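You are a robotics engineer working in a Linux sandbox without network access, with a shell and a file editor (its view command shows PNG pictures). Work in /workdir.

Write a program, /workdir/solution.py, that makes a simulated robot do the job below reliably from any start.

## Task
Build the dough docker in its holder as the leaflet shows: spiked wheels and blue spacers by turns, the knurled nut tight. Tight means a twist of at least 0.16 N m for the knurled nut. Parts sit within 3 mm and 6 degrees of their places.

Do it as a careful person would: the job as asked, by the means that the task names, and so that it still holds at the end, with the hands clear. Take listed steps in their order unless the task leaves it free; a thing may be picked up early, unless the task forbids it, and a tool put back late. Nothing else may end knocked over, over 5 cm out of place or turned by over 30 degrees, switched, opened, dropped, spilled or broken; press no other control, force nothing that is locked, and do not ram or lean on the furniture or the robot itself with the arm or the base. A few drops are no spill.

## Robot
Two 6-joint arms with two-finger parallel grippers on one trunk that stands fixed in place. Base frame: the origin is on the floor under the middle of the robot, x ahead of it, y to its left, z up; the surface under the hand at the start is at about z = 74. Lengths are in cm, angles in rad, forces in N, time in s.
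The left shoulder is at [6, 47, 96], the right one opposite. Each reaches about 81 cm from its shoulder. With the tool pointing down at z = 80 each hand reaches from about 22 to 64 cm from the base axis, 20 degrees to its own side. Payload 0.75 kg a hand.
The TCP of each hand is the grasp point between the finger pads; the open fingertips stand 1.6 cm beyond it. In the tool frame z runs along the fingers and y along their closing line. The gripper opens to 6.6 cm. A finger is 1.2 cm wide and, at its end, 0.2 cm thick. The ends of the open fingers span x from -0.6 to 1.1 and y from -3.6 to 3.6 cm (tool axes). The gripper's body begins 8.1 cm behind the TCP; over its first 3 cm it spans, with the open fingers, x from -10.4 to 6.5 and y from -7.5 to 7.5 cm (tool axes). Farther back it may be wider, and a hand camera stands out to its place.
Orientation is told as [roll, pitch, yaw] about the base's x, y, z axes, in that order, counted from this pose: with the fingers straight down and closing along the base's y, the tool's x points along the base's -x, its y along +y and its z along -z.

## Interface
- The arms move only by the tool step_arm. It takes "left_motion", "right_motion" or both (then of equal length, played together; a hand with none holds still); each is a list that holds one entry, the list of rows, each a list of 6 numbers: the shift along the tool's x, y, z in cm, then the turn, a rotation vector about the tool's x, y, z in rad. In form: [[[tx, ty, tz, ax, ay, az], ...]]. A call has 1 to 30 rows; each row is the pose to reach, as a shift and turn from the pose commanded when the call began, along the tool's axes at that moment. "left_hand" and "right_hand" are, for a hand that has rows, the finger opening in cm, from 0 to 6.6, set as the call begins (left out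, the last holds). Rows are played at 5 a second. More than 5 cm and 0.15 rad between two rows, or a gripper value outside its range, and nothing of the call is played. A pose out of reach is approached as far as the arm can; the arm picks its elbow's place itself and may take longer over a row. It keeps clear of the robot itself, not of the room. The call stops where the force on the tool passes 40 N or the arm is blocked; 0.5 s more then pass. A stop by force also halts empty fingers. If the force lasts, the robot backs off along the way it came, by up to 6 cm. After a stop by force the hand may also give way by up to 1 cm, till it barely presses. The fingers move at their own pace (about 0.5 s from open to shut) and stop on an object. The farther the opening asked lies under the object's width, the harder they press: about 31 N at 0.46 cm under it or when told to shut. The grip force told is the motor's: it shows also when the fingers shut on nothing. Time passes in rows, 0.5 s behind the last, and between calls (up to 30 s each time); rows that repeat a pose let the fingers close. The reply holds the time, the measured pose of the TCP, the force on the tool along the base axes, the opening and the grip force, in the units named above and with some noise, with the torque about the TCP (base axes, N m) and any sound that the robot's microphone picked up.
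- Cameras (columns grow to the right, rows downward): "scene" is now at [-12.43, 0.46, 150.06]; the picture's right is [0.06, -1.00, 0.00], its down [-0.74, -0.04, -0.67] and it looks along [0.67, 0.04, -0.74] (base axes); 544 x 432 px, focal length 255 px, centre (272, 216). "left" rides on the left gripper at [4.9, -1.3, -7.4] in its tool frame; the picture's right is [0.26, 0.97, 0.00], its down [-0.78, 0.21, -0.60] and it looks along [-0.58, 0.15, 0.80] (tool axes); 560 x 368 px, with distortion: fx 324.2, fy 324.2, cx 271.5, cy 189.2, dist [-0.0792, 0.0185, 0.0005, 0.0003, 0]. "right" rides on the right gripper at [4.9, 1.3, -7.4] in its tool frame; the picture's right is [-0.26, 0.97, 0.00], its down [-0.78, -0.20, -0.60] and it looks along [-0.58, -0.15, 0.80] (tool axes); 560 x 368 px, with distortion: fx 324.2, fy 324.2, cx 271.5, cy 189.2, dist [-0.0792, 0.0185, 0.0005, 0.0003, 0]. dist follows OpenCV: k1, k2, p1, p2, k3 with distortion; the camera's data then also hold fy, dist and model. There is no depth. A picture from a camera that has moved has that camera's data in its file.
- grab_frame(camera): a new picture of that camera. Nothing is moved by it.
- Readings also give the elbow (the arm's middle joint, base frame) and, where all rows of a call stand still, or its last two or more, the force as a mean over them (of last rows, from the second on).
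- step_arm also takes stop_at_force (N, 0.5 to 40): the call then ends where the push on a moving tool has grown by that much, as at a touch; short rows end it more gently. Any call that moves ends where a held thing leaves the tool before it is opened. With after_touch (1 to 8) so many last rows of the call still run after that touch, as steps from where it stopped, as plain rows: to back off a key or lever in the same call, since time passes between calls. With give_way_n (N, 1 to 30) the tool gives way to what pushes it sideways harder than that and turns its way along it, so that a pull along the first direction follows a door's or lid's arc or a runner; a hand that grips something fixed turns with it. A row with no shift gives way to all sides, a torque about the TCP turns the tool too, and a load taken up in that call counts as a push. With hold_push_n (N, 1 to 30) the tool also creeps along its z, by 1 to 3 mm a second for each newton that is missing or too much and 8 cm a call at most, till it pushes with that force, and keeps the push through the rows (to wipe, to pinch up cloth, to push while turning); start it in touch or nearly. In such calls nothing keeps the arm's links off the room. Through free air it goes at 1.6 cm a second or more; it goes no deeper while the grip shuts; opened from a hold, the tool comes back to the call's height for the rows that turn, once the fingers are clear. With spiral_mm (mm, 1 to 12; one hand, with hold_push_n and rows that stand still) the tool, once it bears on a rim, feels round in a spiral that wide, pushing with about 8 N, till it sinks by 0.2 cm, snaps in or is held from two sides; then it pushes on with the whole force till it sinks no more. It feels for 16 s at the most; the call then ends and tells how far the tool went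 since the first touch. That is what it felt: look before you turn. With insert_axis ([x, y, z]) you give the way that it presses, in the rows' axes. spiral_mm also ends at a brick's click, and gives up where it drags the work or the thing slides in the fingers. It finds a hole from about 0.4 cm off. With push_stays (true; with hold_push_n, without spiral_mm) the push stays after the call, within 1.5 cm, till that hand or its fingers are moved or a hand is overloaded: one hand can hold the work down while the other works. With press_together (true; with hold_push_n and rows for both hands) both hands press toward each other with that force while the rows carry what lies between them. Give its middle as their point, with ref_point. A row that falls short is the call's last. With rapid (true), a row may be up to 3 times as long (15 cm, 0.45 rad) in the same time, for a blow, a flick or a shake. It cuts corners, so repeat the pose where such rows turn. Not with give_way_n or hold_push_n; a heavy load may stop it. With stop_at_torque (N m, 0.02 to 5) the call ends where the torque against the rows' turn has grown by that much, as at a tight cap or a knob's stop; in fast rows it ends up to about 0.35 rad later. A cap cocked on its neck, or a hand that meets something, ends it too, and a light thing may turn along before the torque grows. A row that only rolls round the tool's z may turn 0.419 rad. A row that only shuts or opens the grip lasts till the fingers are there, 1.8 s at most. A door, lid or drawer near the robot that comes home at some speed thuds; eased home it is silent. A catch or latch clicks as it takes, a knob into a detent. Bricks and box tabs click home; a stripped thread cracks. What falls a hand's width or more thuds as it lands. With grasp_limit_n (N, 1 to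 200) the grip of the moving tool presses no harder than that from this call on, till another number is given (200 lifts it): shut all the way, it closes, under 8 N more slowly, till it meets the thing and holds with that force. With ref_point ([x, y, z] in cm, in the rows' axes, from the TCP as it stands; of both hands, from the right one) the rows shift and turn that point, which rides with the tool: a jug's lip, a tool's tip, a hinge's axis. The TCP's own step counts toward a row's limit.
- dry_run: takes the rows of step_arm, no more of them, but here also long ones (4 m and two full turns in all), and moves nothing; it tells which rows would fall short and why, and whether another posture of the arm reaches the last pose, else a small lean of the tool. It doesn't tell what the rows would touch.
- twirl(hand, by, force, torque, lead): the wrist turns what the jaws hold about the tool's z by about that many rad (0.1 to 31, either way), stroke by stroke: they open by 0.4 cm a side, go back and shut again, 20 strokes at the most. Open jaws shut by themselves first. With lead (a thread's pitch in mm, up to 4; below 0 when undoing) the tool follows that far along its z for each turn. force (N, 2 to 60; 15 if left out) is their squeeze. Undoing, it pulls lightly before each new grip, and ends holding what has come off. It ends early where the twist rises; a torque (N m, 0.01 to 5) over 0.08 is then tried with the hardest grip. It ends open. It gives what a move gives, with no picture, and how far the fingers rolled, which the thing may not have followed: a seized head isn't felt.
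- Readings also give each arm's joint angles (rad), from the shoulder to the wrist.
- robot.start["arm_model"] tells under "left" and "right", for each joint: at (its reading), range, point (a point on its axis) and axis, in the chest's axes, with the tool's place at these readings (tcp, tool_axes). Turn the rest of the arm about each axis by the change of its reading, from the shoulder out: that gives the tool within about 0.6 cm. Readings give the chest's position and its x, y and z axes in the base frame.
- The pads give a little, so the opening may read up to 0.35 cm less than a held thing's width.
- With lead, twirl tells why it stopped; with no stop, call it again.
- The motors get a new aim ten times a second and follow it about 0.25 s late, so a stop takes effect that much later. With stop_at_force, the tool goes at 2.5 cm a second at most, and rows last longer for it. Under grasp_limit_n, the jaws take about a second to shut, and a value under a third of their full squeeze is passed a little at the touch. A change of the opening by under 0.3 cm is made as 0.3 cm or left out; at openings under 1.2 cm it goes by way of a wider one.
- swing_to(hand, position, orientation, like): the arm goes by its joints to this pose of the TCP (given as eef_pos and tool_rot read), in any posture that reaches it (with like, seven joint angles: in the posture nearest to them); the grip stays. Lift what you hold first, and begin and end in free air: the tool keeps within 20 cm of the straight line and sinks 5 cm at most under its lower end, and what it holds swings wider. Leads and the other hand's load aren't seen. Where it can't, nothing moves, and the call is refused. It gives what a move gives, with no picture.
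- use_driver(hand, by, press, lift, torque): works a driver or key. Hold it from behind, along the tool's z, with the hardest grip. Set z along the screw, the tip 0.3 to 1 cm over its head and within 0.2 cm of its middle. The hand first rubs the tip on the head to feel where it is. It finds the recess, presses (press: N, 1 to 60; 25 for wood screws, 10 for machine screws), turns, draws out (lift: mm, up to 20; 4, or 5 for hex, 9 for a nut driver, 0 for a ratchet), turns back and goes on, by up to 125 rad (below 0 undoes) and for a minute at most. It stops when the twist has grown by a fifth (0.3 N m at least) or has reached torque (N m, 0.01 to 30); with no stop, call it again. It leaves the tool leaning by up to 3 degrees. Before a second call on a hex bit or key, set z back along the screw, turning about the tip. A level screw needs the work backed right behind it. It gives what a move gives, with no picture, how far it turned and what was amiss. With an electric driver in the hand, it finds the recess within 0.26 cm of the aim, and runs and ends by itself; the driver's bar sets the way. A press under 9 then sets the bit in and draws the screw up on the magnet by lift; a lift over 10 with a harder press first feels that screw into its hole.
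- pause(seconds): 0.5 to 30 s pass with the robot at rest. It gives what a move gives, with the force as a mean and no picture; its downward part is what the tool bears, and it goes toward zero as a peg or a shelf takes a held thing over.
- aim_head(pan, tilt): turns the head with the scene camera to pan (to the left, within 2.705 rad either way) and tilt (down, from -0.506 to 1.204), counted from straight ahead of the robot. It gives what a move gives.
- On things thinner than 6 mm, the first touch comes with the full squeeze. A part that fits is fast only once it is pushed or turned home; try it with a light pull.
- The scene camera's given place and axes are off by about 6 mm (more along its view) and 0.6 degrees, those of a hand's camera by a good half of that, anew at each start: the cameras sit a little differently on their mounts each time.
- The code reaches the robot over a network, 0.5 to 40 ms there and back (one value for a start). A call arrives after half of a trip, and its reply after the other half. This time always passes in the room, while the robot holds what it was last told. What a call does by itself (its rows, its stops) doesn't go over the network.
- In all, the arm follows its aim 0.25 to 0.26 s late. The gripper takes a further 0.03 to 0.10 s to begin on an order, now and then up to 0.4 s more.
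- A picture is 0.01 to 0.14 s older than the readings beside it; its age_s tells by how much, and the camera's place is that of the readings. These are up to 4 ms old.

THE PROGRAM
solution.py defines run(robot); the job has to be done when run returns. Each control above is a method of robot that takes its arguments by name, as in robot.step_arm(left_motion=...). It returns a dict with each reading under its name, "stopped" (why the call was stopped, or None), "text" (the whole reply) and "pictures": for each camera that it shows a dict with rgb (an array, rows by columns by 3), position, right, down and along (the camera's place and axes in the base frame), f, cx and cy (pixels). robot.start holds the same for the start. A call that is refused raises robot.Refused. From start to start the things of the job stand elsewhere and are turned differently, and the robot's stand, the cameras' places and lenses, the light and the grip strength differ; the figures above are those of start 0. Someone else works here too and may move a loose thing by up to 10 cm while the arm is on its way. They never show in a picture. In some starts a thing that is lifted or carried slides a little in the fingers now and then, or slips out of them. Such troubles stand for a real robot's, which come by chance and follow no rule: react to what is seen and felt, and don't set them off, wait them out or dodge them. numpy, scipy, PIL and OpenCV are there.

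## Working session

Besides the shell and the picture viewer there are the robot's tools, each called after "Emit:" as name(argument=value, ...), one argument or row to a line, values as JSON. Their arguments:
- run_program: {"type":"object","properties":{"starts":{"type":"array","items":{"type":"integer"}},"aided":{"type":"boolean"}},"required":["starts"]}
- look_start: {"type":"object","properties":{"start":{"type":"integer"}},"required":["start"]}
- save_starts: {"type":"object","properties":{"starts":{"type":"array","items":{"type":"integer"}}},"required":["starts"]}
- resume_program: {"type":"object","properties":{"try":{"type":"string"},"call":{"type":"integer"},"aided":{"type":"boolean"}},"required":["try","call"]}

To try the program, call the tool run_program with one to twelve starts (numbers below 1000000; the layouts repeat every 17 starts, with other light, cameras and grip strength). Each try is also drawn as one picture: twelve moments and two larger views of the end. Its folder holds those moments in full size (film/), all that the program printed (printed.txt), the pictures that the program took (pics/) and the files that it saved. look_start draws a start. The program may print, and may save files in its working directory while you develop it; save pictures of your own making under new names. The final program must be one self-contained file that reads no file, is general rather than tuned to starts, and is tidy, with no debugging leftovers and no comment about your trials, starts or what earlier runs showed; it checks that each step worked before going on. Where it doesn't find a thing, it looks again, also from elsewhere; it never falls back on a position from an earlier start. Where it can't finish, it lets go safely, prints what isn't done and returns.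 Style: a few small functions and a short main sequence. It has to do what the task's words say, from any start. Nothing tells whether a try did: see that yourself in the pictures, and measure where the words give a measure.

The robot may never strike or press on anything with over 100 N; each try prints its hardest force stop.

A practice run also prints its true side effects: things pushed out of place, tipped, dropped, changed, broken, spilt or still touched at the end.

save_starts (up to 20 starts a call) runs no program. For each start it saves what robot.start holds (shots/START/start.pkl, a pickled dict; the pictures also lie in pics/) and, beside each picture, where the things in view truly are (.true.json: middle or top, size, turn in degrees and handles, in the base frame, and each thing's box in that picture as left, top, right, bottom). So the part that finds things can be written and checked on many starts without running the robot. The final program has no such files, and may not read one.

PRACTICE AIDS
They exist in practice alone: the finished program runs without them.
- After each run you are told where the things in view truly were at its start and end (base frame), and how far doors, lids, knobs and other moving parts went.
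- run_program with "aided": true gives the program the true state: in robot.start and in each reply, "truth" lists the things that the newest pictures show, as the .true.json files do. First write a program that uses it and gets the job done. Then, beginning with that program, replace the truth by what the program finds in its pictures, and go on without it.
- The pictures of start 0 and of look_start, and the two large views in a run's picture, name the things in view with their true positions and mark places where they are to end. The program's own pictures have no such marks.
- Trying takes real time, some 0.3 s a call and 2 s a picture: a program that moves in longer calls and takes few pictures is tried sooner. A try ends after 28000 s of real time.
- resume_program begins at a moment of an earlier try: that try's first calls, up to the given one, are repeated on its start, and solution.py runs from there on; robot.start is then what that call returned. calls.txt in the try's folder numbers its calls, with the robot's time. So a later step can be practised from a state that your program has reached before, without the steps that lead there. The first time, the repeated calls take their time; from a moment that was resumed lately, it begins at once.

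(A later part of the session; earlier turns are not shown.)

```bash
cd /workdir; cp -r src src_v7; cat src/a_geo.py src/b_models.py src/c_view.py
```

```text
"""Builds the dough docker in its holder: the frame, wheels and spacers by turns, the nut.

Lengths are in cm, angles in rad, and a pose is a 4 x 4 matrix in the base frame.
"""
from collections import Counter, namedtuple
from contextlib import suppress
from itertools import product

import cv2
import numpy as np
from scipy.spatial.transform import Rotation

TABLE = 74.0


class Unfinished(Exception):
    """A step could not be done."""


# ---------------------------------------------------------------- poses and shapes

def shift(x=0.0, y=0.0, z=0.0):
    pose = np.eye(4)
    pose[:3, 3] = x, y, z
    return pose


def turn(x=0.0, y=0.0, z=0.0):
    pose = np.eye(4)
    pose[:3, :3] = cv2.Rodrigues(np.array([x, y, z], float))[0]
    return pose


def moved(step):
    """The pose of a shift and a rotation vector, given as six numbers."""
    return shift(*step[:3]) @ turn(*step[3:6])


def step_between(start, end):
    """The shift and rotation vector that lead from one pose to another, in the first's axes."""
    pose = inverse(start) @ end
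    return np.r_[pose[:3, 3], Rotation.from_matrix(pose[:3, :3]).as_rotvec()]


def apply(pose, points):
    return np.asarray(points, float) @ pose[:3, :3].T + pose[:3, 3]


def lifted(pose, height):
    return shift(z=height) @ pose


def heading(pose):
    return np.arctan2(pose[1, 0], pose[0, 0])


def upright(point, yaw=0.0):
    return shift(*point) @ turn(z=yaw)


def on_table(x, y, yaw=0.0):
    return upright((x, y, TABLE), yaw)


def tool(point, yaw, lean=0.0):
    """A tool pose with a level closing line; the fingers lean toward the camera's side, yaw."""
    return upright(point, yaw) @ turn(y=-lean) @ turn(x=np.pi)


def line(start, end, pitch=1.5):
    """The poses on the straight way from start to end."""
    step = step_between(start, end)
    count = int(max(norm(step[:3]) / pitch, norm(step[3:]) / 0.1)) + 1
    return [start @ moved(step * k / count) for k in range(1, count + 1)]


def ring(radius, z, count=32):
    angles = np.arange(count) * 2 * np.pi / count
    return np.c_[radius * np.cos(angles), radius * np.sin(angles), np.full(count, z)]


def lathed(*profile, count=32):
    """The corners of a round body about z, from (radius, z) pairs."""
    return np.vstack([ring(radius, z, count) for radius, z in profile])


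def block(xs, ys, zs):
    return np.array([(x, y, z) for x in xs for y in ys for z in zs], float)


inverse, norm = np.linalg.inv, np.linalg.norm


# ---------------------------------------------------------------- the things

# A solid is convex. Its edge lists the changes of (light, green, blue) of which one is met on
# leaving it, each scaled to 1; against numbers the solids behind that edge, 0 for none.
Solid = namedtuple("Solid", "corners edge against", defaults=(None, (0,)))
# A kind of thing: its solids, its patches of colour from above, the turns in which it is sought,
# its radius and height if it is round, the pose in which it lies, and the support that a fit needs.
Kind = namedtuple("Kind", "name solids patches turns radius height lying least", defaults=(0, 0, np.eye(4), 0.7))
# Something that stands in a hand's way: a rectangle grown by a radius, up to a height.
Obstacle = namedtuple("Obstacle", "pose half radius top")


class Thing:
    def __init__(self, kind, pose):
        self.kind, self.pose = kind, pose


def placed(pose, solids):
    return [solid._replace(corners=apply(pose, solid.corners)) for solid in solids]


TO_GREEN, TO_LIGHT, TO_DARK, FROM_BLUE = [(0, 25, 0)], [(5, 0, 0)], [(-5, 0, 0)], [(0, 0, -5)]
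TO_ANY = TO_GREEN + TO_LIGHT + TO_DARK
DARK, STEEL, CREAM, BLUE, WOOD = range(5)
ALONG_X = turn(y=np.pi / 2)

SOCKET, RING_TOP, RING_RADIUS = shift(-7.5, 0, 0), 2.6, 1.8
PLATE = block((-12.5, 12.5), (-5, 5), (0.2, 0.95))
HOLDER = Kind("holder", [
    Solid(PLATE, TO_GREEN),
    Solid(apply(SOCKET, ring(RING_RADIUS, RING_TOP)), TO_DARK, (0, 1)),
    Solid(apply(SOCKET, ring(0.845, RING_TOP)), TO_LIGHT, (2,)),
    Solid(block((6, 8.44), (-2.19, 2.19), (1, 10.7)), TO_GREEN),
], {DARK: [PLATE]}, np.radians(range(0, 180, 3)))

# The frame's origin is its threaded tip; z runs up the axle and x along the handle.
FOOT, COLLAR, THREAD, WIRE_X, HANDLE_Z = -16.0, -12.6, -1.4, 5.0, -7.12
SEAT = SOCKET @ shift(z=17.2)


def frame_solids(edge, girth=1.0):
    """The steel rods, which seem thinner where their sides mirror the table, then the handle."""
    handle = shift(z=HANDLE_Z) @ ALONG_X
    rods = [(np.eye(4), 0.8, FOOT + 0.05, -14.6), (shift(z=-13.62) @ ALONG_X, 0.37, 1, WIRE_X - 0.9),
            (np.eye(4), 1.1, -14.6, COLLAR - 0.08), (shift(WIRE_X), 0.37, -12.7, HANDLE_Z - 0.9),
            (handle, 0.37, WIRE_X + 0.9, 8), (np.eye(4), 0.5, COLLAR, THREAD), (np.eye(4), 0.39, THREAD, -0.05)]
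    return ([Solid(apply(pose, lathed((radius * girth, start), (radius * girth, end))), edge)
             for pose, radius, start, end in rods]
            + [Solid(apply(handle, lathed((0.9, 8.03), (1.31, 9.3), (1.31, 18.6), (0.9, 19.2))), [(0, 0, 3)])])


def lying_frame(side):
    """The frame lying on one side or the other, about its middle."""
    lying = shift(-8, -8 * side, 1.48) @ turn(x=side * (np.pi / 2 - 0.025))
    solids = [solid._replace(edge=TO_GREEN) for solid in placed(lying, frame_solids(None, 0.85))]
    patches = {STEEL: [solid.corners for solid in solids[:-1]], WOOD: [solids[-1].corners]}
    return Kind("frame", solids, patches, np.radians(range(0, 360, 4)), lying=lying, least=0.5)


FRAME, LYING_FRAMES = Kind("frame", frame_solids(TO_ANY), {}, []), [lying_frame(1), lying_frame(-1)]
PINCH = shift(z=-2.3)  # where fingers hold the axle, and about which point it is seen from above
FRAME_FROM_ABOVE = placed(inverse(PINCH), [
    *frame_solids(None)[3:5], frame_solids(None)[1], Solid(ring(1.1, COLLAR), TO_DARK + TO_GREEN),
    *frame_solids(None)[5:], Solid(ring(0.29, 0), TO_LIGHT + TO_GREEN, (0, 6))])
FRAME_BALLS = np.array([(0, 0, z, 1.2) for z in range(-15, 0, 3)] + [(4.5, 0, -13, 1.2)]
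                       + [(x, 0, HANDLE_Z, 1.7) for x in range(6, 20, 3)])

SPIKES = [apply(shift(z=0.7) @ turn(z=k * np.pi / 6) @ ALONG_X, lathed((0.28, 1.8), (0.135, 2.78), count=8))
          for k in range(12)]
WHEEL = Kind("wheel", [Solid(spike, TO_GREEN + TO_DARK) for spike in SPIKES] + [
    Solid(lathed((1.8, 0.35), (1.8, 1.05)), TO_GREEN + TO_DARK),
    Solid(ring(0.54, 1.4), TO_LIGHT + TO_DARK, (13,)),
], {CREAM: SPIKES + [ring(1.8, 0)]}, np.radians(range(0, 30, 6)), 2.8, 1.4)
SPACER = Kind("spacer", [
    Solid(lathed((1.0, 0), (1.0, 1.0)), FROM_BLUE),
    Solid(ring(0.55, 1.0), TO_LIGHT + TO_DARK, (1,)),
], {BLUE: [ring(1.0, 0)]}, [0.0], 1.0, 1.0)
NUT = Kind("nut", [
    Solid(ring(1.325, 1.5), TO_GREEN + TO_DARK),
    Solid(ring(0.415, 1.5), TO_LIGHT + TO_DARK, (1,)),
], {STEEL: [ring(1.3, 0)]}, [0.0], 1.35, 1.5)
STACK = [WHEEL, SPACER] * 4 + [WHEEL]
ORDER = [FRAME, *STACK, NUT]
UPRIGHT = {kind.name: kind for kind in ORDER}


def on_rim(kind, solids, least):
    lying = shift(-kind.height / 2, 0, kind.radius) @ ALONG_X
    return kind._replace(solids=placed(lying, solids), turns=np.radians(range(0, 360, 30)),
                         height=2 * kind.radius, lying=lying, least=least)


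NUT_ON_RIM = on_rim(NUT, [Solid(lathed((0.85, 0), (0.85, 0.5)), TO_ANY),
                          Solid(lathed((1.35, 0.5), (1.35, 1.5)), TO_ANY)], 0.52)
NUT_ON_HEAD = NUT._replace(lying=shift(z=NUT.height) @ turn(x=np.pi), least=0.49, solids=[
    Solid(ring(1.325, 1.0), TO_GREEN + TO_DARK),
    Solid(lathed((0.85, 1.0), (0.85, 1.5)), TO_LIGHT + TO_DARK, (0, 1)),
    Solid(ring(0.415, 1.5), TO_LIGHT + TO_DARK, (2,))])
# The ways in which each thing may come to lie.
RESTS = {"frame": LYING_FRAMES, "wheel": [WHEEL], "spacer": [SPACER, on_rim(SPACER, SPACER.solids[:1], 0.7)],
         "nut": [NUT, NUT_ON_HEAD, NUT_ON_RIM]}

TIP = block((-0.2, 0.8), (0, 0.17), (1.65,))
KNUCKLE = np.array([(-1.47, 0.35, -2), (1.6, 0.35, -2), (-1.47, 1.78, -2), (1.5, 1.78, -2)])


def finger_solids(opening):
    """The ends of the two fingers, then the rest of them, in the tool's axes."""
    middle = (TIP.mean(0) + 3 * KNUCKLE) / 4 + (TIP[[0, 2, 1, 3]] - TIP.mean(0)) / 4
    pieces = [(np.r_[TIP, middle], TO_LIGHT), (np.r_[middle, block((-3.2, 2.6), (0.5, 3.6), (-5.5,))], None)]
    return [Solid((corners + (0, opening / 2, 0)) * (1, side, 1), edge)
            for corners, edge in pieces for side in (1, -1)]


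# ---------------------------------------------------------------- pictures

Fit = namedtuple("Fit", "pose support covariance")


def sample(image, pixels):
    pixels = pixels.astype(np.float32)
    return cv2.remap(image, pixels[..., 0], pixels[..., 1], cv2.INTER_LINEAR)


def best_of(fits):
    return max(fits, key=lambda fit: fit.support, default=Fit(None, 0.0, None))


def camera_pose(picture):
    pose = shift(*picture["position"])
    axes = np.c_[picture["right"], picture["down"], picture["along"]]
    pose[:3, :3] = Rotation.from_matrix(axes).as_matrix()
    return pose


class View:
    """A picture, its camera's pose, and the pixels that are hidden by known things."""

    def __init__(self, picture, pose):
        self.picture, self.pose = picture, pose
        self.rgb = cv2.GaussianBlur(picture["rgb"].astype(np.float32), (0, 0), 0.7)
        red, green, blue = cv2.split(np.log(cv2.GaussianBlur(self.rgb, (0, 0), 0.7) + 6))
        self.colour = np.dstack([(red + green + blue) / 3, green - (red + blue) / 2, blue - red])
        self.hidden = np.ones(red.shape, np.uint8)
        self.hidden[3:-3, 3:-3] = 0

    def project(self, points):
        local = apply(inverse(self.pose), points)
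        flat = np.clip(local[..., :2] / np.maximum(local[..., 2:], 0.5), -2, 2)
        k1, k2 = self.picture.get("dist", (0, 0))[:2]
        square = (flat ** 2).sum(-1, keepdims=True)
        flat = flat * (1 + k1 * square + k2 * square ** 2)
        return flat * self.picture["f"] + (self.picture["cx"], self.picture["cy"])

    def outline(self, corners):
        """Points along the outline of a convex body, their pixels and the outward normals."""
        local = apply(inverse(self.pose), corners)
        flat = local[:, :2] / np.maximum(local[:, 2:], 0.5) * self.picture["f"]
        hull = cv2.convexHull(flat.astype(np.float32), returnPoints=False)[:, 0]
        hull = np.r_[hull, hull[0]]
        along = np.r_[0, np.cumsum(norm(np.diff(flat[hull], axis=0), axis=1))]
        stops = np.linspace(0, along[-1], int(np.clip(along[-1] / 3, 12, 250)), endpoint=False)
        points, ahead = (np.array([np.interp(stops + extra, along, column)
                                   for column in corners[hull].T]).T for extra in (0.3, 0.4))
        pixels = self.project(points)
        tangents = self.project(ahead) - pixels
        return points, pixels, tangents[:, ::-1] * (1, -1) / (norm(tangents, axis=1)[:, None] + 1e-9)

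    def hide(self, solids, pose, margin=4):
        for solid in placed(pose, solids):
            if apply(inverse(self.pose), solid.corners)[:, 2].min() > -1:
                pixels = self.outline(solid.corners)[1].astype(np.int32)
                cv2.fillPoly(self.hidden, [pixels], 1)
                cv2.polylines(self.hidden, [pixels], True, 1, 2 * margin + 1)

    def edges(self, solids, pose, span):
        """Seeks each solid's outline within span pixels of where the pose puts it.

        Gives the points sought, the pixels found, the normals, and which were found.
        """
        outlines = [self.outline(apply(pose, solid.corners)) for solid in solids]
        labels = np.zeros_like(self.hidden)
        for number, (_, pixels, _) in enumerate(outlines, 1):
            cv2.fillPoly(labels, [np.round(pixels).astype(np.int32)], number)
        labels[self.hidden > 0] = 255
        offsets = np.arange(-span - 2, span + 2.1, 0.5)
        results = []
        for number, (solid, (points, pixels, normals)) in enumerate(zip(solids, outlines), 1):
            outside, inside = (labels[tuple(np.clip(np.round(pixels + side * normals).astype(int)[:, ::-1],
                                                    0, np.array(labels.shape) - 1).T)] for side in (2.5, -2))
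            keep = np.isin(outside, solid.against) & (inside <= number)
            if solid.edge is None or not keep.any():
                continue
            probes = pixels[keep, None] + offsets[:, None] * normals[keep, None]
            rgb, colour = sample(self.rgb, probes), sample(self.colour, probes)
            slope = norm(rgb[:, 6:-2] - rgb[:, 2:-6], axis=2)
            change = (colour[:, 8:] - colour[:, :-8]) @ np.transpose(solid.edge)
            match = np.clip(change.max(2), 0, 1) * (sample(self.hidden, probes)[:, 4:-4] == 0)
            peak = (slope[:, 1:-1] >= slope[:, :-2]) & (slope[:, 1:-1] > slope[:, 2:])
            score = peak * (match * np.sqrt(slope) * np.exp(-(offsets[4:-4] / span) ** 2))[:, 1:-1]
            rows, best = np.arange(len(score)), score.argmax(1) + 1
            before, at, after = (slope[rows, best + k] for k in (-1, 0, 1))
            found = offsets[best + 4] + np.clip((after - before) / (8 * at - 4 * before - 4 * after + 1e-6), -0.5, 0.5)
            results.append((points[keep], pixels[keep] + found[:, None] * normals[keep], normals[keep],
                            (match[rows, best] > 0.5) & (score.max(1) > 0)))
        return [np.concatenate(part) for part in zip(*results)]

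    def fit(self, solids, guess, spread, spans=(8, 5, 3, 2)):
        """Moves the guessed pose, within about spread, till the solids' outlines lie on edges.

        The support is the share of the visible outline that then has an edge within a pixel.
        A seventh unknown takes up the blur, which puts all edges a little out or in.
        """
        state, stiffness = np.zeros(7), np.diag(1 / np.r_[spread, 0.4] ** 2)
        for span in spans:
            pose = guess @ moved(state)
            found = self.edges(solids, pose, span)
            if not found or found[3].sum() < 10:
                return Fit(guess, 0.0, None)
            points, pixels, normals, good = found
            points = apply(inverse(pose), points)

            def misses(state):
                projected = self.project(apply(guess @ moved(state), points))
                return ((projected - pixels) * normals).sum(1) + state[6]

            for scale in (span / 2, span / 3, span / 4):
                miss = misses(state)
                slopes = np.array([misses(state + 1e-5 * unit) - miss for unit in np.eye(7)]) / 1e-5
                weighted = slopes * good / (1 + (miss / scale) ** 2) ** 2
                covariance = inverse(weighted @ slopes.T + stiffness)
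                state = state - covariance @ (weighted @ miss + stiffness @ state)
        return Fit(guess @ moved(state), np.mean(good & (abs(misses(state)) < 1)), covariance[:6, :6])

    def seek(self, solids, guess, spread, reach, spans=(12, 8, 5, 3, 2)):
        """As fit, but unless that is plainly right, also from starts up to reach across the picture."""
        fits, steps = [self.fit(solids, guess, spread, spans)], np.linspace(-reach, reach, 5)
        if fits[0].support < 0.8:
            starts = block(steps, steps, [0]) @ self.pose[:3, :3].T
            fits += [self.fit(solids, shift(*start) @ guess, spread, spans) for start in starts]
        return best_of(fits)
```

```bash
cd /workdir; cat src/d_arm.py src/e_maps.py
```

```text
# ---------------------------------------------------------------- the arms

UPPER_ARM, FOREARM, HAND = np.array([5.955, 0, 30]), 30.0, 19.98
LOWEST = np.array([-3.0, -1.7, 0.3, -3.0, 0.15, -3.03])
HIGHEST = np.array([3.0, 1.215, 3.05, 3.0, 2.17, 3.03])
SPARE = np.array([0.1, 0.04, 0.33, 0.2, 0.15, 0.1])
OPEN = 6.6
# Balls (x, y, z, radius) that enclose the hand, and a finger whose pad lies at y = 0.
HAND_BALLS = np.array([(0, 5.5, -9.2, 2.4), (0, -5.5, -9.2, 2.4), (0, 0, -10, 3.2), (4.7, 1, -8.6, 2.2),
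                       (4.7, -1, -8.6, 2.2), (-6, 0, -12.2, 3), (-10, 0, -12.2, 4.2), (0, 0, -15, 4), (0, 0, -20, 4)])
FINGER_BALLS = np.array([(0.3, 0.1, 1.2, 0.55), (0.25, 0.45, 0.2, 0.9), (0.1, 0.9, -1.6, 1.4),
                         (0, 1.5, -4.2, 2.3), (0, 2, -7, 2.3)])


class Arm:
    """An arm with soft, sticky joints whose readings are off by fixed errors.

    Joints are given as they are read; poses as they truly are.
    """

    def __init__(self, robot, side, errors):
        self.robot, self.side = robot, side
        self.sign = 1 if side == "left" else -1
        self.shoulder = np.array([6, 47 * self.sign, 96.0])
        self.rest = tool((34, 42 * self.sign, TABLE + 27), np.pi - 0.5 * self.sign)
        self.errors = errors  # of the six joints, then of the camera's mount
        self.sag = np.zeros(6)
        self.held = None  # a thing, with its pose in the tool's axes
        self.read(robot.start)
        self.aim = self.forward(self.joints)
        self.mount = inverse(self.aim) @ camera_pose(robot.start["pictures"][side])
        self.mount[:3, 3] = 4.855, -1.29 * self.sign, -7.385

    def links(self, joints):
        """The poses of the elbow and of the TCP."""
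        elbow = shift(*self.shoulder) @ turn(z=joints[0]) @ turn(y=joints[1]) @ shift(*UPPER_ARM) @ turn(y=joints[2])
        wrist = elbow @ shift(z=FOREARM) @ turn(z=joints[3]) @ turn(y=joints[4]) @ turn(z=joints[5])
        return elbow, wrist @ shift(z=HAND)

    def forward(self, joints):
        return self.links(joints)[1]

    def backward(self, pose):
        x, y, z = pose[:3, 3] - HAND * pose[:3, 2] - self.shoulder
        upper, kink = norm(UPPER_ARM), np.arctan2(UPPER_ARM[0], UPPER_ARM[2])
        bend = np.arccos(np.clip((x * x + y * y + z * z - upper ** 2 - FOREARM ** 2) / (2 * upper * FOREARM), -1, 1))
        pitch = np.arctan2(np.hypot(x, y), z) - np.arctan2(FOREARM * np.sin(bend), upper + FOREARM * np.cos(bend))
        wrist = turn(y=-pitch - bend) @ turn(z=-np.arctan2(y, x)) @ pose
        return np.array([np.arctan2(y, x), pitch - kink, bend + kink, np.arctan2(wrist[1, 2], wrist[0, 2]),
                         np.arccos(np.clip(wrist[2, 2], -1, 1)), np.arctan2(wrist[2, 1], -wrist[2, 0])])

    def joints_for(self, pose):
        return self.backward(pose) - self.errors[:6]

    def reaches(self, pose, spare=1.0):
        joints = self.joints_for(pose)
        return (joints > LOWEST + spare * SPARE).all() and (joints < HIGHEST - spare * SPARE).all()

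    def eased(self, pose, point):
        """The pose, leaned about a point toward the shoulder as far as the arm's reach asks."""
        axis = np.cross((0, 0, 1), self.shoulder - point)
        for lean in (0, 0.1, 0.2):
            leaned = shift(*point) @ turn(*lean * axis / norm(axis)) @ shift(*-point) @ pose
            if self.reaches(leaned):
                break
        return leaned

    @property
    def pose(self):
        return self.forward(self.joints + self.errors[:6])

    def camera(self, joints, errors):
        return self.forward(joints + errors[:6]) @ self.mount @ moved(errors[6:])

    def balls(self, joints, opening=None, bare=False):
        """Balls that enclose the forearm, the hand and, unless bare, its load."""
        elbow, pose = self.links(joints + self.errors[:6])
        finger = FINGER_BALLS + (0, (self.opening if opening is None else opening) / 2, 0, 0)
        hand = np.r_[HAND_BALLS, finger, finger * (1, -1, 1, 1)]
        if self.held and not bare:
            kind = self.held.kind
            load = FRAME_BALLS if kind is FRAME else np.array([(0, 0, kind.height / 2, kind.radius)])
            hand = np.r_[hand, np.c_[apply(self.held.pose, load[:, :3]), load[:, 3]]]
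        forearm = apply(elbow, [(0, 0, z) for z in (0, 8, 16, 24)])
        return np.r_[np.c_[apply(pose, hand[:, :3]), hand[:, 3]], np.c_[forearm, [4] * 4]]

    def path(self, stops):
        """Joint angles through some stops, as far apart as rows may be."""
        path = [stops[0]]
        for stop in stops[1:]:
            fine = [self.forward(joints) for joints in np.linspace(path[-1], stop, 7)]
            steps = np.array([step_between(*pair) for pair in zip(fine, fine[1:])])
            count = 6 * max(norm(steps[:, :3], axis=1).max() / 4.7, norm(steps[:, 3:], axis=1).max() / 0.14)
            path += list(np.linspace(path[-1], stop, int(count) + 2)[1:])
        return path

    def steadied(self, joints):
        """Like the given joint angles, but such that a frame that hangs from the fingers stays upright."""
        if not (self.held and self.opening < 1.5 and self.held.kind is FRAME):
            return joints
        frame = self.forward(joints) @ self.held.pose
        steady = self.backward(upright(frame[:3, 3], heading(frame)) @ inverse(self.held.pose))
        return np.clip(np.r_[steady[:5], joints[5]], LOWEST, HIGHEST)

    def read(self, reply):
        pose = shift(*reply[self.side + "_eef_pos"])
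        pose[:3, :3] = Rotation.from_euler("xyz", reply[self.side + "_tool_rot"]).as_matrix()
        self.joints = self.backward(pose @ turn(y=np.pi))
        self.opening, self.squeeze = reply[self.side + "_opening"], reply[self.side + "_gripper_force"]
        self.push, self.twist = reply[self.side + "_contact_force"][2], pose[:3, 2] @ reply[self.side + "_torque"]
        self.stopped = reply.get("stopped") or ""

    def look(self):
        picture = self.robot.grab_frame(camera=self.side)["pictures"][self.side]
        return View(picture, self.camera(self.joints, self.errors))

    def friction(self, joints):
        """How far the aim must lead each joint to move it."""
        reach = norm(self.forward(joints)[:2, 3] - self.shoulder[:2])
        return np.array([4, 2 + 0.15 * reach, 4.5, 1.5, 1.5, 4]) / 1000

    def play(self, aims, opening=None, **options):
        """Plays the aims as rows; tells whether all were played."""
        for first in range(0, len(aims), 30):
            rows = aims[first:first + 30]
            call = {self.side + "_motion": [[step_between(self.aim, pose).tolist() for pose in rows]]}
            if opening is not None:
                call[self.side + "_hand"] = float(opening)
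            reply = self.robot.step_arm(**call, **options)
            self.read(reply)
            short = self.stopped or "out of reach" in reply["text"]
            if "measured one" in self.stopped:
                self.aim = self.forward(self.joints)
            else:
                self.aim = self.forward(self.joints - self.sag) if short or "hold_push_n" in options else rows[-1]
            if self.held and self.squeeze < 4:
                self.let_go(OPEN)
                raise Unfinished(f"something slipped out of the {self.side} hand")
            if short:
                return False
        return True

    def grip(self, opening, **options):
        self.play([self.aim] * 4, opening, **options)

    def let_go(self, opening):
        self.held = None
        self.grip(opening)

    def roll(self, angle, pace=0.41, **options):
        """Turns the last joint alone to an angle."""
        by = angle - self.backward(self.aim)[5]
        steps = np.linspace(0, by, int(abs(by) / pace) + 2)
        return self.play([self.aim @ turn(z=step) for step in steps], **options)

    def follow(self, path, opening=None, free=True):
        """Moves through a list of joint angles, leading each joint by its friction.

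        In free air, what is left of the lag is taken as the sag of the joints.
        """
        aims, before = [self.aim], self.joints
        for joints in np.clip(path, LOWEST, HIGHEST):
            way = np.sign(joints - before) * (abs(joints - before) > 0.0008)
            lead, before = way * self.friction(joints), joints
            aim = self.forward(joints - self.sag + lead)
            step = step_between(aims[-1], aim)
            aims += [aim] if norm(step[:3]) < 4.9 and norm(step[3:]) < 0.147 else line(aims[-1], aim, 4.5)
        played = self.play(aims[1:] + aims[-1:], opening)
        if played and free:
            self.sag += (self.joints - joints) * abs(way)
        return played

    def slide(self, goal, opening=None, free=True, pitch=1.5):
        """Moves straight to a pose."""
        return self.follow([self.joints_for(pose) for pose in line(self.pose, goal, pitch)], opening, free)

    def miss(self, goal):
        step = step_between(self.pose, goal)
        return max(norm(step[:3]), 6 * norm(step[3:]))

    def settle(self, goal, within=0.1, tries=4):
        """Moves straight to a pose and corrects till the readings show that it is there."""
        for _ in range(tries):
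            if self.miss(goal) < within:
                return True
            self.slide(goal)
        return self.miss(goal) < within

    def sink(self, goal):
        """Comes slowly down to a pose; tells how high over it the hand stays."""
        self.slide(goal, free=False, pitch=0.7)
        return self.pose[2, 3] - goal[2, 3]

    def land(self, goal, feel=1.2):
        """Comes down till the hand bears on something, at most by feel under a pose, and eases off there."""
        free = self.push
        for depth in np.arange(-0.3, feel + 0.1, 0.3):
            before = self.pose[2, 3]
            lag = self.sink(lifted(goal, -depth))
            if self.push > free + 7 or (lag > 0.3 and before - self.pose[2, 3] < 0.12):
                break
        goal = lifted(goal, self.pose[2, 3] - goal[2, 3])
        if self.sink(lifted(goal, 0.05)) > 0.1:
            self.sink(goal)


# ---------------------------------------------------------------- the table from above

CELL, CORNER = 0.25, np.array([12.0, -62.0])
GRID = np.moveaxis(np.mgrid[:300, :496], 0, 2) * CELL + CORNER
AREA = (GRID[..., 0] > 18) & (GRID[..., 0] < 72) & (abs(GRID[..., 1]) < 52)  # where things are sought
ROBOT_STAND = [Solid(block(xs, (y, y + 10), (TABLE + 3, 83.5))) for xs in ((5, 15), (15, 17.5)) for y in range(-70, 70, 10)]


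def cell(point):
    return tuple(np.clip(np.round((np.asarray(point)[..., :2] - CORNER) / CELL).astype(int),
                         0, np.array(GRID.shape[:2]) - 1).T)


def disc(radius):
    size = 2 * int(radius / CELL) + 1
    return cv2.getStructuringElement(cv2.MORPH_ELLIPSE, (size, size))


class Overhead:
    """A view laid out just over the table, as shares of the colours that things have.

    Where the holder's plate is known to be, its dark top counts as bare table.
    """

    def __init__(self, view, plate=False):
        view.hide(ROBOT_STAND, np.eye(4))
        pixels = view.project(np.dstack([GRID, np.full(GRID.shape[:2], TABLE + 1)]))
        self.seen = sample(1 - view.hidden, pixels) > 0
        light, green, blue = cv2.split(sample(view.colour, pixels))
        smooth = cv2.blur(green, (9, 9)) - 0.3 * cv2.blur(abs(blue), (9, 9))
        self.colours = np.zeros((5, *light.shape), np.float32)
        self.table = self.light = np.zeros_like(self.seen)
        if self.seen.sum() < 100:
            return
        table = self.seen & (smooth >= np.percentile(smooth[self.seen], 75))
        other = np.clip((np.median(green[table]) - green - 0.025) / 0.05, 0, 1)
        blue = blue - np.median(blue[table])
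        around = cv2.medianBlur(np.clip(light * 40, 0, 255).astype(np.uint8), 41) / 40
        self.colours[BLUE] = np.clip((blue - 0.15) / 0.2, 0, 1)
        self.colours[WOOD] = np.clip((-blue - 0.3) / 0.2, 0, 1)
        grey = other * (1 - self.colours[BLUE]) * (1 - self.colours[WOOD])
        self.colours[DARK] = other * np.clip((np.percentile(light[table], 90) + 0.1 - light) / 0.2, 0, 1)
        self.colours[CREAM] = cream = grey * np.clip((light - around) / 0.15, 0, 1)
        self.colours[STEEL] = np.where(plate, cream, grey * np.clip((light - around + 0.5) / 0.3, 0, 1))
        self.table = self.seen & (np.where(plate, cream, other) < 0.5) & (self.colours[BLUE] < 0.5)
        self.light = self.seen & ~self.table & (light > np.median(light[table]) - 0.1)

    def matches(self, kind, least):
        """The places where the kind's patches show, and not around them: (score, pose), best first."""
        reach = int(max(norm(patch[:, :2], axis=1).max() for patch in sum(kind.patches.values(), [])) / CELL) + 8
        coarse = 2 if reach > 30 else 1
        shrink = lambda image: cv2.blur(np.float32(image), (coarse, coarse))[::coarse, ::coarse]
        images = {colour: shrink(self.colours[colour] * self.seen) for colour in kind.patches}
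        scores = np.zeros((len(kind.turns), *shrink(self.seen).shape), np.float32)
        for score, yaw in zip(scores, kind.turns):
            for colour, patches in kind.patches.items():
                shape = np.zeros((2 * reach + 1,) * 2, np.uint8)
                for patch in patches:
                    corners = apply(turn(z=yaw), patch)[:, 1::-1] / CELL + reach
                    cv2.fillConvexPoly(shape, cv2.convexHull(np.int32(corners * 16)), 1, shift=4)
                around = cv2.dilate(shape, disc(1.3)) - cv2.dilate(shape, disc(0.3))
                kernel = shrink(shape) / shrink(shape).sum() - shrink(around) / shrink(around).sum()
                score += cv2.filter2D(images[colour], -1, kernel, borderType=cv2.BORDER_CONSTANT) / len(images)
        best = scores.max(0)
        peaks = np.argwhere((best > least) & (best == cv2.dilate(best, disc(max(kind.radius, 1.5)))))
        found = [(best[i, j], on_table(*GRID[i * coarse, j * coarse], kind.turns[scores[:, i, j].argmax()]))
                 for i, j in peaks]
        return sorted(found, key=lambda match: -match[0])

    def share(self, pose, inner, outer):
        """How much of a band round a place is seen to be bare table."""
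        distance = norm(GRID - pose[:2, 3], axis=2)
        return self.table[(distance >= inner) & (distance < outer)].mean()
```

```bash
cd /workdir; cat src/f_bench.py src/g_survey.py
```

```text
# ---------------------------------------------------------------- the bench and what lies on it

# A way to do something: the poses that an arm goes through, and the width of what it grips.
Option = namedtuple("Option", "cost arm poses width", defaults=(None,))
YAWS = np.radians(range(0, 360, 15))
ROBOT_BASE = Obstacle(shift(-33, 0, 0), (50, 70), 0.6, 84.0)
ON_TABLE = np.array([1, 1, 0.05, 0.005, 0.005, 0.2])


def footprint(thing):
    """What a thing that lies or stands on the table keeps a hand away from."""
    if thing.kind is HOLDER:
        return [Obstacle(thing.pose, (12.5, 5), 0, TABLE + 0.7),
                Obstacle(thing.pose @ SOCKET, (0, 0), RING_RADIUS, TABLE + RING_TOP),
                Obstacle(thing.pose @ shift(7.2), (1.25, 2.2), 0, TABLE + 10.9)]
    if thing.kind.radius:
        return [Obstacle(thing.pose, (0, 0), thing.kind.radius, thing.pose[2, 3] + thing.kind.height)]
    boxes = [(solid.corners.min(0), solid.corners.max(0)) for solid in thing.kind.solids]
    return [Obstacle(thing.pose @ shift(*(low + high) / 2), (high - low)[:2] / 2, 0, TABLE + high[2])
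            for low, high in boxes]


def gap(obstacle, points):
    """How far points lie beside an obstacle."""
    flat = (points[..., :2] - obstacle.pose[:2, 3]) @ obstacle.pose[:2, :2]
    beyond = abs(flat) - obstacle.half
    return norm(np.maximum(beyond, 0), axis=-1) + np.minimum(beyond.max(-1), 0) - obstacle.radius


def apart(thing, other):
    return norm((thing.pose - other.pose)[:2, 3])


def overlaps(thing, others, margin):
    """Whether a thing's outline comes within a margin of any of the others."""
    corners = apply(thing.pose, np.vstack([solid.corners for solid in thing.kind.solids]))
    return any(gap(obstacle, corners).min() < margin for other in others for obstacle in footprint(other))


def likeness(joints, postures, falloff):
    """A cost for being near any of some postures."""
    return sum(3 * np.exp(-falloff * norm(joints - posture)) for posture in postures)


def wide(width):
    """The opening with which to come at a thing."""
    return min(OPEN, width + 1.8)


class Bench:
    """Both arms, what is known of the table, and how to get about over it."""

    def __init__(self, robot):
        self.robot = robot
        self.state = np.zeros(30)  # the errors of both arms, the holder's x, y and yaw, and the head's errors in these
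        self.doubt = np.diag(np.r_[([0.02] * 3 + [0.05] * 3 + [0.3] * 3 + [0.004] * 3) * 2, [1.2, 1.2, 0.015] * 2] ** 2)
        self.left, self.right = Arm(robot, "left", self.state[:12]), Arm(robot, "right", self.state[12:24])
        self.arms = [self.left, self.right]
        self.holder = None
        self.things = []
        self.built = []
        self.bare = np.zeros(GRID.shape[:2], bool)
        self.seen = np.zeros(GRID.shape[:2], bool)
        self.room = 50 - GRID[..., 0]  # how far each place is from the leaflet
        self.shunned = []  # postures in which the present step went wrong
        self.asides = [0.0, 0.0]  # how far beside its place the axle's top has been seen
        self.chance = np.random.default_rng(0)

    @property
    def seat(self):
        return self.holder.pose @ SEAT

    @property
    def stack_top(self):
        """The height of the stack's top, from the axle's tip."""
        return COLLAR + sum(kind.height for kind in self.built)

    def free_arms(self, point):
        """The arms that hold nothing, the nearest to a point first."""
        return sorted((arm for arm in self.arms if not arm.held), key=lambda arm: norm(arm.shoulder - point))

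    def loose(self):
        """How many things of each name should be lying on the table."""
        return (Counter(kind.name for kind in ORDER[len(self.built):])
                - Counter(arm.held.kind.name for arm in self.arms if arm.held))

    def missing(self):
        return self.loose() - Counter(thing.kind.name for thing in self.things)

    def lying(self, kind):
        return [thing for thing in self.things if thing.kind.name == kind.name]

    def frame_is_out(self):
        """Whether the frame is known to lie on the table or to be in a hand."""
        return bool(self.lying(FRAME)) or any(arm.held and arm.held.kind is FRAME for arm in self.arms)

    def way_upright(self, top, within=0.3):
        """The shift across the holder from the axle's top to where that is mostly seen, with the frame upright.

        This sighting counts toward that place if it lies within some distance of it.
        """
        across = self.seat[:3, 1]
        aside = across @ (top - self.seat[:3, 3])
        if abs(aside - np.median(self.asides[-13:])) < within:
            self.asides.append(aside)
        return across * (np.median(self.asides[-13:]) - aside)

    def inside(self, points):
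        """How far points lie within the table top, as far as it has been seen."""
        top = np.zeros(self.bare.shape, np.uint8)
        cv2.fillConvexPoly(top, cv2.convexHull(cv2.findNonZero(cv2.erode(np.uint8(self.bare), disc(1)))), 1)
        return cv2.distanceTransform(top, cv2.DIST_L2, 5)[cell(points)] * CELL

    def from_leaflet(self, points):
        """How far points lie in front of the leaflet, which leans back, or beside it."""
        return self.room[cell(points)] + 0.25 * (points[:, 2] - TABLE)

    def other(self, arm):
        return self.right if arm is self.left else self.left

    def obstacles(self, but=()):
        """All that stands in a hand's way but the given things; the holder's fork and the handle in it always do."""
        obstacles = [ROBOT_BASE] + [part for thing in self.things if thing not in but for part in footprint(thing)]
        if self.holder:
            plate, socket, fork = footprint(self.holder)
            stack = [socket]
            if not self.frame_is_out():
                stack = [socket._replace(radius=WHEEL.radius, top=self.seat[2, 3] + self.stack_top + WHEEL.height),
                         socket._replace(radius=1.4, top=self.seat[2, 3])]
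                obstacles.append(Obstacle(self.holder.pose @ shift(4), (7, 0), 1.3, TABLE + 11.4))
            obstacles += [fork] + [plate, *stack] * (self.holder not in but)
        return obstacles

    def clearance(self, balls, obstacles, others):
        """The least gap between some balls and the obstacles, the leaflet or the other arm's balls."""
        centres, radii = balls[:, :3], balls[:, 3]
        beside = np.array([gap(obstacle, centres) for obstacle in obstacles] + [self.from_leaflet(centres)])
        above = centres[:, 2] - np.array([obstacle.top for obstacle in obstacles] + [TABLE + 27])[:, None]
        gaps = np.hypot(np.maximum(beside, 0), np.maximum(above, 0)) + np.minimum(np.maximum(beside, above), 0)
        between = norm(centres[:, None] - others[:, :3], axis=2) - others[:, 3]
        return (np.minimum(gaps.min(0), between.min(1)) - radii).min()

    def choose(self, options, but=()):
        """The cheapest option whose poses are all in reach and clear once an empty other hand is parked, or None."""
        obstacles, ranked = self.obstacles(but), []
        for option in options:
            arm = option.arm
            if all(arm.reaches(pose) for pose in option.poses):
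                path = [arm.joints_for(pose) for pose in option.poses]
                strain = np.maximum(0, 3 - np.minimum(path - LOWEST, HIGHEST - np.array(path)) / SPARE).max(0).sum()
                effort = 0.3 * abs(path[0] - arm.joints).max() + 0.3 * strain + likeness(path[0], self.shunned, 2)
                ranked.append((option.cost + effort, option, path))
        best, least = None, np.inf
        for cost, option, path in sorted(ranked, key=lambda entry: entry[0]):
            if cost < least:
                balls = np.vstack([option.arm.balls(joints, option.width and wide(option.width)) for joints in path])
                other = self.other(option.arm)
                others = other.balls(other.joints if other.held else other.joints_for(other.rest), bare=other.held in but)
                room = self.clearance(balls, obstacles, others)
                cost += 2 * max(0, 1.2 - room)
                if room > 0 and cost < least:
                    best, least = option._replace(cost=cost), cost
        return best

    def route(self, arm, goal):
        """Joint angles that lead to a pose without touching anything, by a detour if need be."""
        obstacles = self.obstacles() + [Obstacle(np.eye(4), (200, 200), 0, TABLE)]
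        start, end, rest = arm.joints, arm.joints_for(goal), arm.joints_for(arm.rest)
        others = self.other(arm).balls(self.other(arm).joints)
        at_ends = min(self.clearance(arm.balls(joints), obstacles, others) for joints in (start, end))
        lifts = [np.array([0, -lift, 0, 0, 0, 0]) for lift in (0.12, 0.25, 0.4, 0.6)]
        back = arm.joints_for(arm.pose @ shift(z=-8))
        asides = self.chance.normal(0, 0.3, (40, 6))
        detours = ([[]] + [stops for lift in lifts for stops in ([(start + end) / 2 + lift], [start + lift, end + lift])]
                   + [[back, end + lift] for lift in lifts] + [[start + lift, rest, end + lift] for lift in lifts]
                   + [[(start + end) / 2 + aside] for aside in asides])
        tried = []
        for stops in detours:
            path = arm.path(np.clip([start, *stops, end], LOWEST, HIGHEST))
            path = arm.path([start, *map(arm.steadied, path[1:-1]), path[-1]])
            checked = path[1:] + [(one + two) / 2 for one, two in zip(path, path[1:])]
            tried.append((self.clearance(np.vstack([arm.balls(joints) for joints in checked]), obstacles, others), path[1:]))
            if tried[-1][0] >= min(2.5, at_ends - 0.3):
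                break
        room, path = max(tried, key=lambda entry: entry[0])
        if room < min(0.7, at_ends - 0.5):
            raise Unfinished(f"no free way for the {arm.side} arm")
        return path

    def travel(self, arm, goal, opening=None):
        """Takes a hand through free air to a pose, first parking the other if it is empty."""
        if goal is not arm.rest and not self.other(arm).held:
            self.park(self.other(arm))
        for _ in range(3):
            if arm.follow(self.route(arm, goal), opening):
                return
        raise Unfinished(f"the {arm.side} arm was stopped on its way")

    def park(self, arm):
        if arm.miss(arm.rest) > 5:
            self.travel(arm, arm.rest)

    def look(self, arm):
        """A picture by a hand's camera, with the fingers marked as hiding what is behind them."""
        view = arm.look()
        view.hide(finger_solids(arm.opening), arm.pose)
        return view

    def work(self):
        """The solids of the holder and of what stands in it."""
        stack = [Solid(lathed((2.8, COLLAR), (2.8, 0)))] * (len(self.built) > 1)
        return HOLDER.solids + placed(SEAT, FRAME.solids + stack) * bool(self.built)

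    def find_holder(self, view, spread):
        """The holder's pose by its plate; what stands on the plate tells which way round it is."""
        solids, fits = self.work(), []
        starts = [pose @ turn(z=yaw) @ shift(along) for _, pose in Overhead(view).matches(HOLDER, 0.3)[:2]
                  for yaw in (0, np.pi) for along in (0, -1.2, 1.2)]
        for start in starts + ([self.holder.pose] if self.holder else []):
            fit = view.fit(solids, start, spread, (14, 10, 7, 5, 3, 2))
            rest = view.fit([Solid(PLATE)] + solids[1:], fit.pose, [0.03] * 3 + [0.001] * 3, (2,))
            fits.append((fit.support + rest.support, fit))
        return max(fits, key=lambda entry: entry[0])[1] if fits else best_of([])

    def is_credible(self, view, overhead, thing, score):
        """Whether a patch of colour can be taken for a missing thing, and not for print on the holder or leaflet."""
        kind, point = thing.kind, thing.pose[:3, 3]
        sight = np.linspace(point, view.pose[:3, 3], 30)
        if not (self.missing()[kind.name] and AREA[cell(point)] and self.from_leaflet(sight).min() > 1):
            return False
        bare = overhead.share(thing.pose, kind.radius + 0.8, kind.radius + 1.4)
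        if kind.name in ("wheel", "nut") and gap(Obstacle(self.holder.pose @ shift(y=-3.6), (2.5, 0.5), 0.5, TABLE), point) < 0:
            return False
        return bare > 0.9 if kind is NUT else kind is SPACER or (score > 0.55 and (bare > 0.5 or kind is not WHEEL))

    def enter(self, view, overhead, thing, score, found):
        """Enters a thing whose outline is seen, or a missing one by its colour alone; tells whether it did."""
        kind, point = thing.kind, thing.pose[:3, 3]
        if gap(footprint(self.holder)[0], point) < 0:
            ray = view.pose[:3, 3] - point
            thing.pose = shift(*ray * PLATE[:, 2].max() / ray[2]) @ thing.pose
        fit = view.fit(kind.solids, thing.pose, ON_TABLE, (5, 3, 2))
        same = [old for old in self.lying(kind) if old not in found and (not kind.radius or apart(old, thing) < 3)]
        if fit.support > kind.least + 0.05 * (not kind.radius):
            thing.pose = fit.pose
        elif same or not self.is_credible(view, overhead, thing, score):
            return False
        self.things = [old for old in self.things if old not in same] + [thing]
        return True

    def note(self, view):
        """Enters the loose things that a view shows, and drops those that have left their place."""
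        view.hide(self.work()[1:], self.holder.pose)
        overhead, found = Overhead(view, gap(footprint(self.holder)[0], GRID) < 0.4), []
        self.things = [old for old in self.things if overhead.share(old.pose, 0, (old.kind.radius or 4) + 1) < 0.97]
        for group in [LYING_FRAMES] * ("frame" in self.loose()) + [[WHEEL], [SPACER], [NUT]]:
            matches = [(score, Thing(kind, pose)) for kind in group
                       for score, pose in overhead.matches(kind, 0.3)[:9 if kind.radius else 1]]
            for score, thing in sorted(matches, key=lambda match: -match[0]):
                point = thing.pose[:3, 3]
                taken = any(not thing.kind.radius or gap(part, point) < 0.7 for other in found for part in footprint(other))
                if self.room[cell(point)] > 1 and not taken and self.enter(view, overhead, thing, score, found):
                    found.append(thing)
        self.things = [thing for thing in self.things
                       if thing in self.lying(thing.kind)[::-1][:self.loose()[thing.kind.name]]]
        self.bare[overhead.seen] = overhead.table[overhead.seen]
        self.seen |= cv2.erode(np.uint8(overhead.seen), disc(2)) > 0

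    def viewpoints(self, arm, point, distance, slant=0.0):
        """Poses from which the camera sees a point in front of the fingers, best at some slant."""
        sight = arm.mount[:3, 3] + distance * np.array([-np.sin(0.43), 0, np.cos(0.43)])
        poses = [(abs(abs(lean - 0.43) - slant), tool(point, yaw, lean) @ shift(*-sight))
                 for yaw in YAWS for lean in (-0.45, -0.2, 0.1, 0.4, 0.7, 0.95)]
        return [Option(cost, arm, [pose]) for cost, pose in poses if (pose @ arm.mount)[0, 3] > 23]

    def look_at(self, point, distance, slant=0.0):
        """Looks at a point with the free hand that is best placed for it, if any is."""
        option = self.choose([one for arm in self.free_arms(point) for one in self.viewpoints(arm, point, distance, slant)])
        if option:
            self.travel(option.arm, option.poses[0], OPEN)
        return option and self.look(option.arm)

    def learn(self, predict, seen, noise):
        """Kalman update of the state by a pose seen in a camera's axes; refuses a wild one."""
        state = self.state.copy()
        for _ in range(3):
            expected = predict(state)
            slopes = np.array([step_between(expected, predict(state + 1e-5 * unit)) for unit in np.eye(30)]).T / 1e-5
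            miss = step_between(expected, seen) + slopes @ (state - self.state)
            weight = inverse(slopes @ self.doubt @ slopes.T + noise)
            gain = self.doubt @ slopes.T @ weight
            state = self.state + gain @ miss
        if miss @ weight @ miss > 40:
            return False
        self.state[:] = state
        self.doubt -= gain @ slopes @ self.doubt
        return True

    def errors_in(self, state, arm):
        return state[:12] if arm is self.left else state[12:24]

    def learn_mount(self, arm):
        """Finds how the camera sits on its mount, from the outline of the fingers."""
        view = arm.look()
        fits = [view.fit(finger_solids(arm.opening), arm.pose @ shift(*offset), [0.4] * 3 + [0.008] * 3, (24, 16, 10, 6, 3, 2))
                for offset in block(*[(-0.3, 0, 0.3)] * 3)]
        fit = best_of(fits)
        return fit.support > 0.85 and self.learn(
            lambda state: inverse(arm.mount @ moved(self.errors_in(state, arm)[6:])), inverse(view.pose) @ fit.pose,
            fit.covariance + np.diag([0.01] * 3 + [0.004] * 3) ** 2)

    def learn_from_holder(self, arm, view):
        """Learns the arm's errors and the holder's place from a view of the holder."""
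        def predict(state):
            return inverse(arm.camera(arm.joints, self.errors_in(state, arm))) @ on_table(*state[24:27])

        fit = self.find_holder(view, [1.5] * 3 + [0.06] * 3)
        fit = fit.support > 0.6 and view.fit(self.work(), fit.pose, [3] * 3 + [0.1] * 3, (4, 3, 2))
        if not fit or fit.support < 0.68 or np.trace(fit.covariance[:3, :3]) > 0.1:
            return False
        noise = fit.covariance + np.diag([0.12, 0.12, 0.25, 0.015, 0.015, 0.005]) ** 2
        if not self.learn(predict, inverse(view.pose) @ fit.pose, noise):
            return False
        view.pose = arm.camera(arm.joints, arm.errors)
        self.holder = Thing(HOLDER, on_table(*self.state[24:27]))
        return True

    def learn_from_head(self, view, seen):
        """Takes the holder's place anew from where the head sees it, less the head's errors."""
        self.state[24:27] = np.r_[seen[:2, 3], heading(seen)] - self.state[27:]
        self.doubt[24:27] = -self.doubt[27:]
        self.doubt[:, 24:27] = -self.doubt[:, 27:]
        self.doubt[24:27, 24:27] += np.diag([0.2, 0.2, 0.01]) ** 2
        self.holder = Thing(HOLDER, on_table(*self.state[24:27]))
        view.pose = self.holder.pose @ inverse(on_table(*seen[:2, 3], heading(seen))) @ view.pose


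# ---------------------------------------------------------------- getting to know the bench

def learn_mounts(bench):
    """Looks at each hand's fingers against the table, from its rest or from further in."""
    for arm in bench.arms:
        for inward in (0, 8, 16):
            bench.travel(arm, shift(y=-inward * arm.sign) @ arm.rest, OPEN)
            if bench.learn_mount(arm):
                break


def head_view(bench):
    for arm in bench.arms:
        bench.park(arm)
    picture = bench.robot.grab_frame(camera="scene")["pictures"]["scene"]
    return View(picture, camera_pose(picture))


def find_leaflet(bench, view):
    """Keeps the hands from the wide light patches in the far half of the table."""
    light = np.uint8(Overhead(view).light & (GRID[..., 0] > 45) & (abs(GRID[..., 1]) < 45))
    light = cv2.morphologyEx(light, cv2.MORPH_OPEN, disc(0.5))
    outlines = cv2.findContours(light, cv2.RETR_EXTERNAL, cv2.CHAIN_APPROX_SIMPLE)[0]
    free = np.ones_like(light)
    for outline in outlines:
        if cv2.contourArea(outline) * CELL ** 2 > 80:
            cv2.fillConvexPoly(free, cv2.convexHull(outline), 0)
    outside, inside = (cv2.distanceTransform(side, cv2.DIST_L2, 5) * CELL for side in (free, 1 - free))
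    bench.room = np.minimum(outside, 50) - inside


def locate_holder(bench):
    """Finds the holder with the head's camera, turning the head if need be; gives that view."""
    for pan, tilt in ((0, 0.9), (0.15, 1.0), (-0.15, 0.8), (0, 0.7)):
        view = head_view(bench)
        fit = bench.find_holder(view, [2, 2, 0.3, 0.01, 0.01, 0.1])
        if fit.support > 0.5:
            bench.learn_from_head(view, fit.pose)
            return view
        bench.robot.aim_head(pan=pan, tilt=tilt)
    raise Unfinished("the holder is not to be seen")


def calibrate(bench, arm, count):
    """Learns an arm's errors and the holder's place from some views of the holder, in unlike postures."""
    used, failed = [], 0
    while len(used) - failed < count:
        option = bench.choose([one._replace(cost=one.cost + likeness(arm.joints_for(one.poses[0]), used, 1))
                               for one in bench.viewpoints(arm, bench.holder.pose[:3, 3], 33)])
        if option is None or failed == 5:
            raise Unfinished(f"the {arm.side} camera does not find the holder")
        bench.travel(arm, option.poses[0], OPEN)
        used.append(arm.joints)
        view = bench.look(arm)
        if bench.learn_from_holder(arm, view):
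            bench.note(view)
        elif (failed := failed + 1) % 2 == 0:
            locate_holder(bench)


def search(bench):
    """Looks over the table, where it is least seen, till all the loose things are known; tells whether they are."""
    area = AREA & (bench.room > 1)
    for distance in (30, 26):
        while bench.missing():
            unseen = cv2.blur(np.float32(area & ~bench.seen), (61, 61)) * (area & ~bench.seen)
            unseen /= 1 + (GRID[..., 1] / 30) ** 2
            if unseen.max() < 0.02:
                break
            spot = GRID.reshape(-1, 2)[unseen.argmax()]
            view = bench.look_at(np.r_[spot, TABLE], distance)
            if view:
                bench.note(view)
            bench.seen |= norm(GRID - spot, axis=2) < 6
        bench.seen[:] = False
    return not bench.missing()


def survey(bench):
    learn_mounts(bench)
    view = locate_holder(bench)
    find_leaflet(bench, view)
    bench.note(view)
    for arm in bench.arms:
        calibrate(bench, arm, 3)
    search(bench)
```

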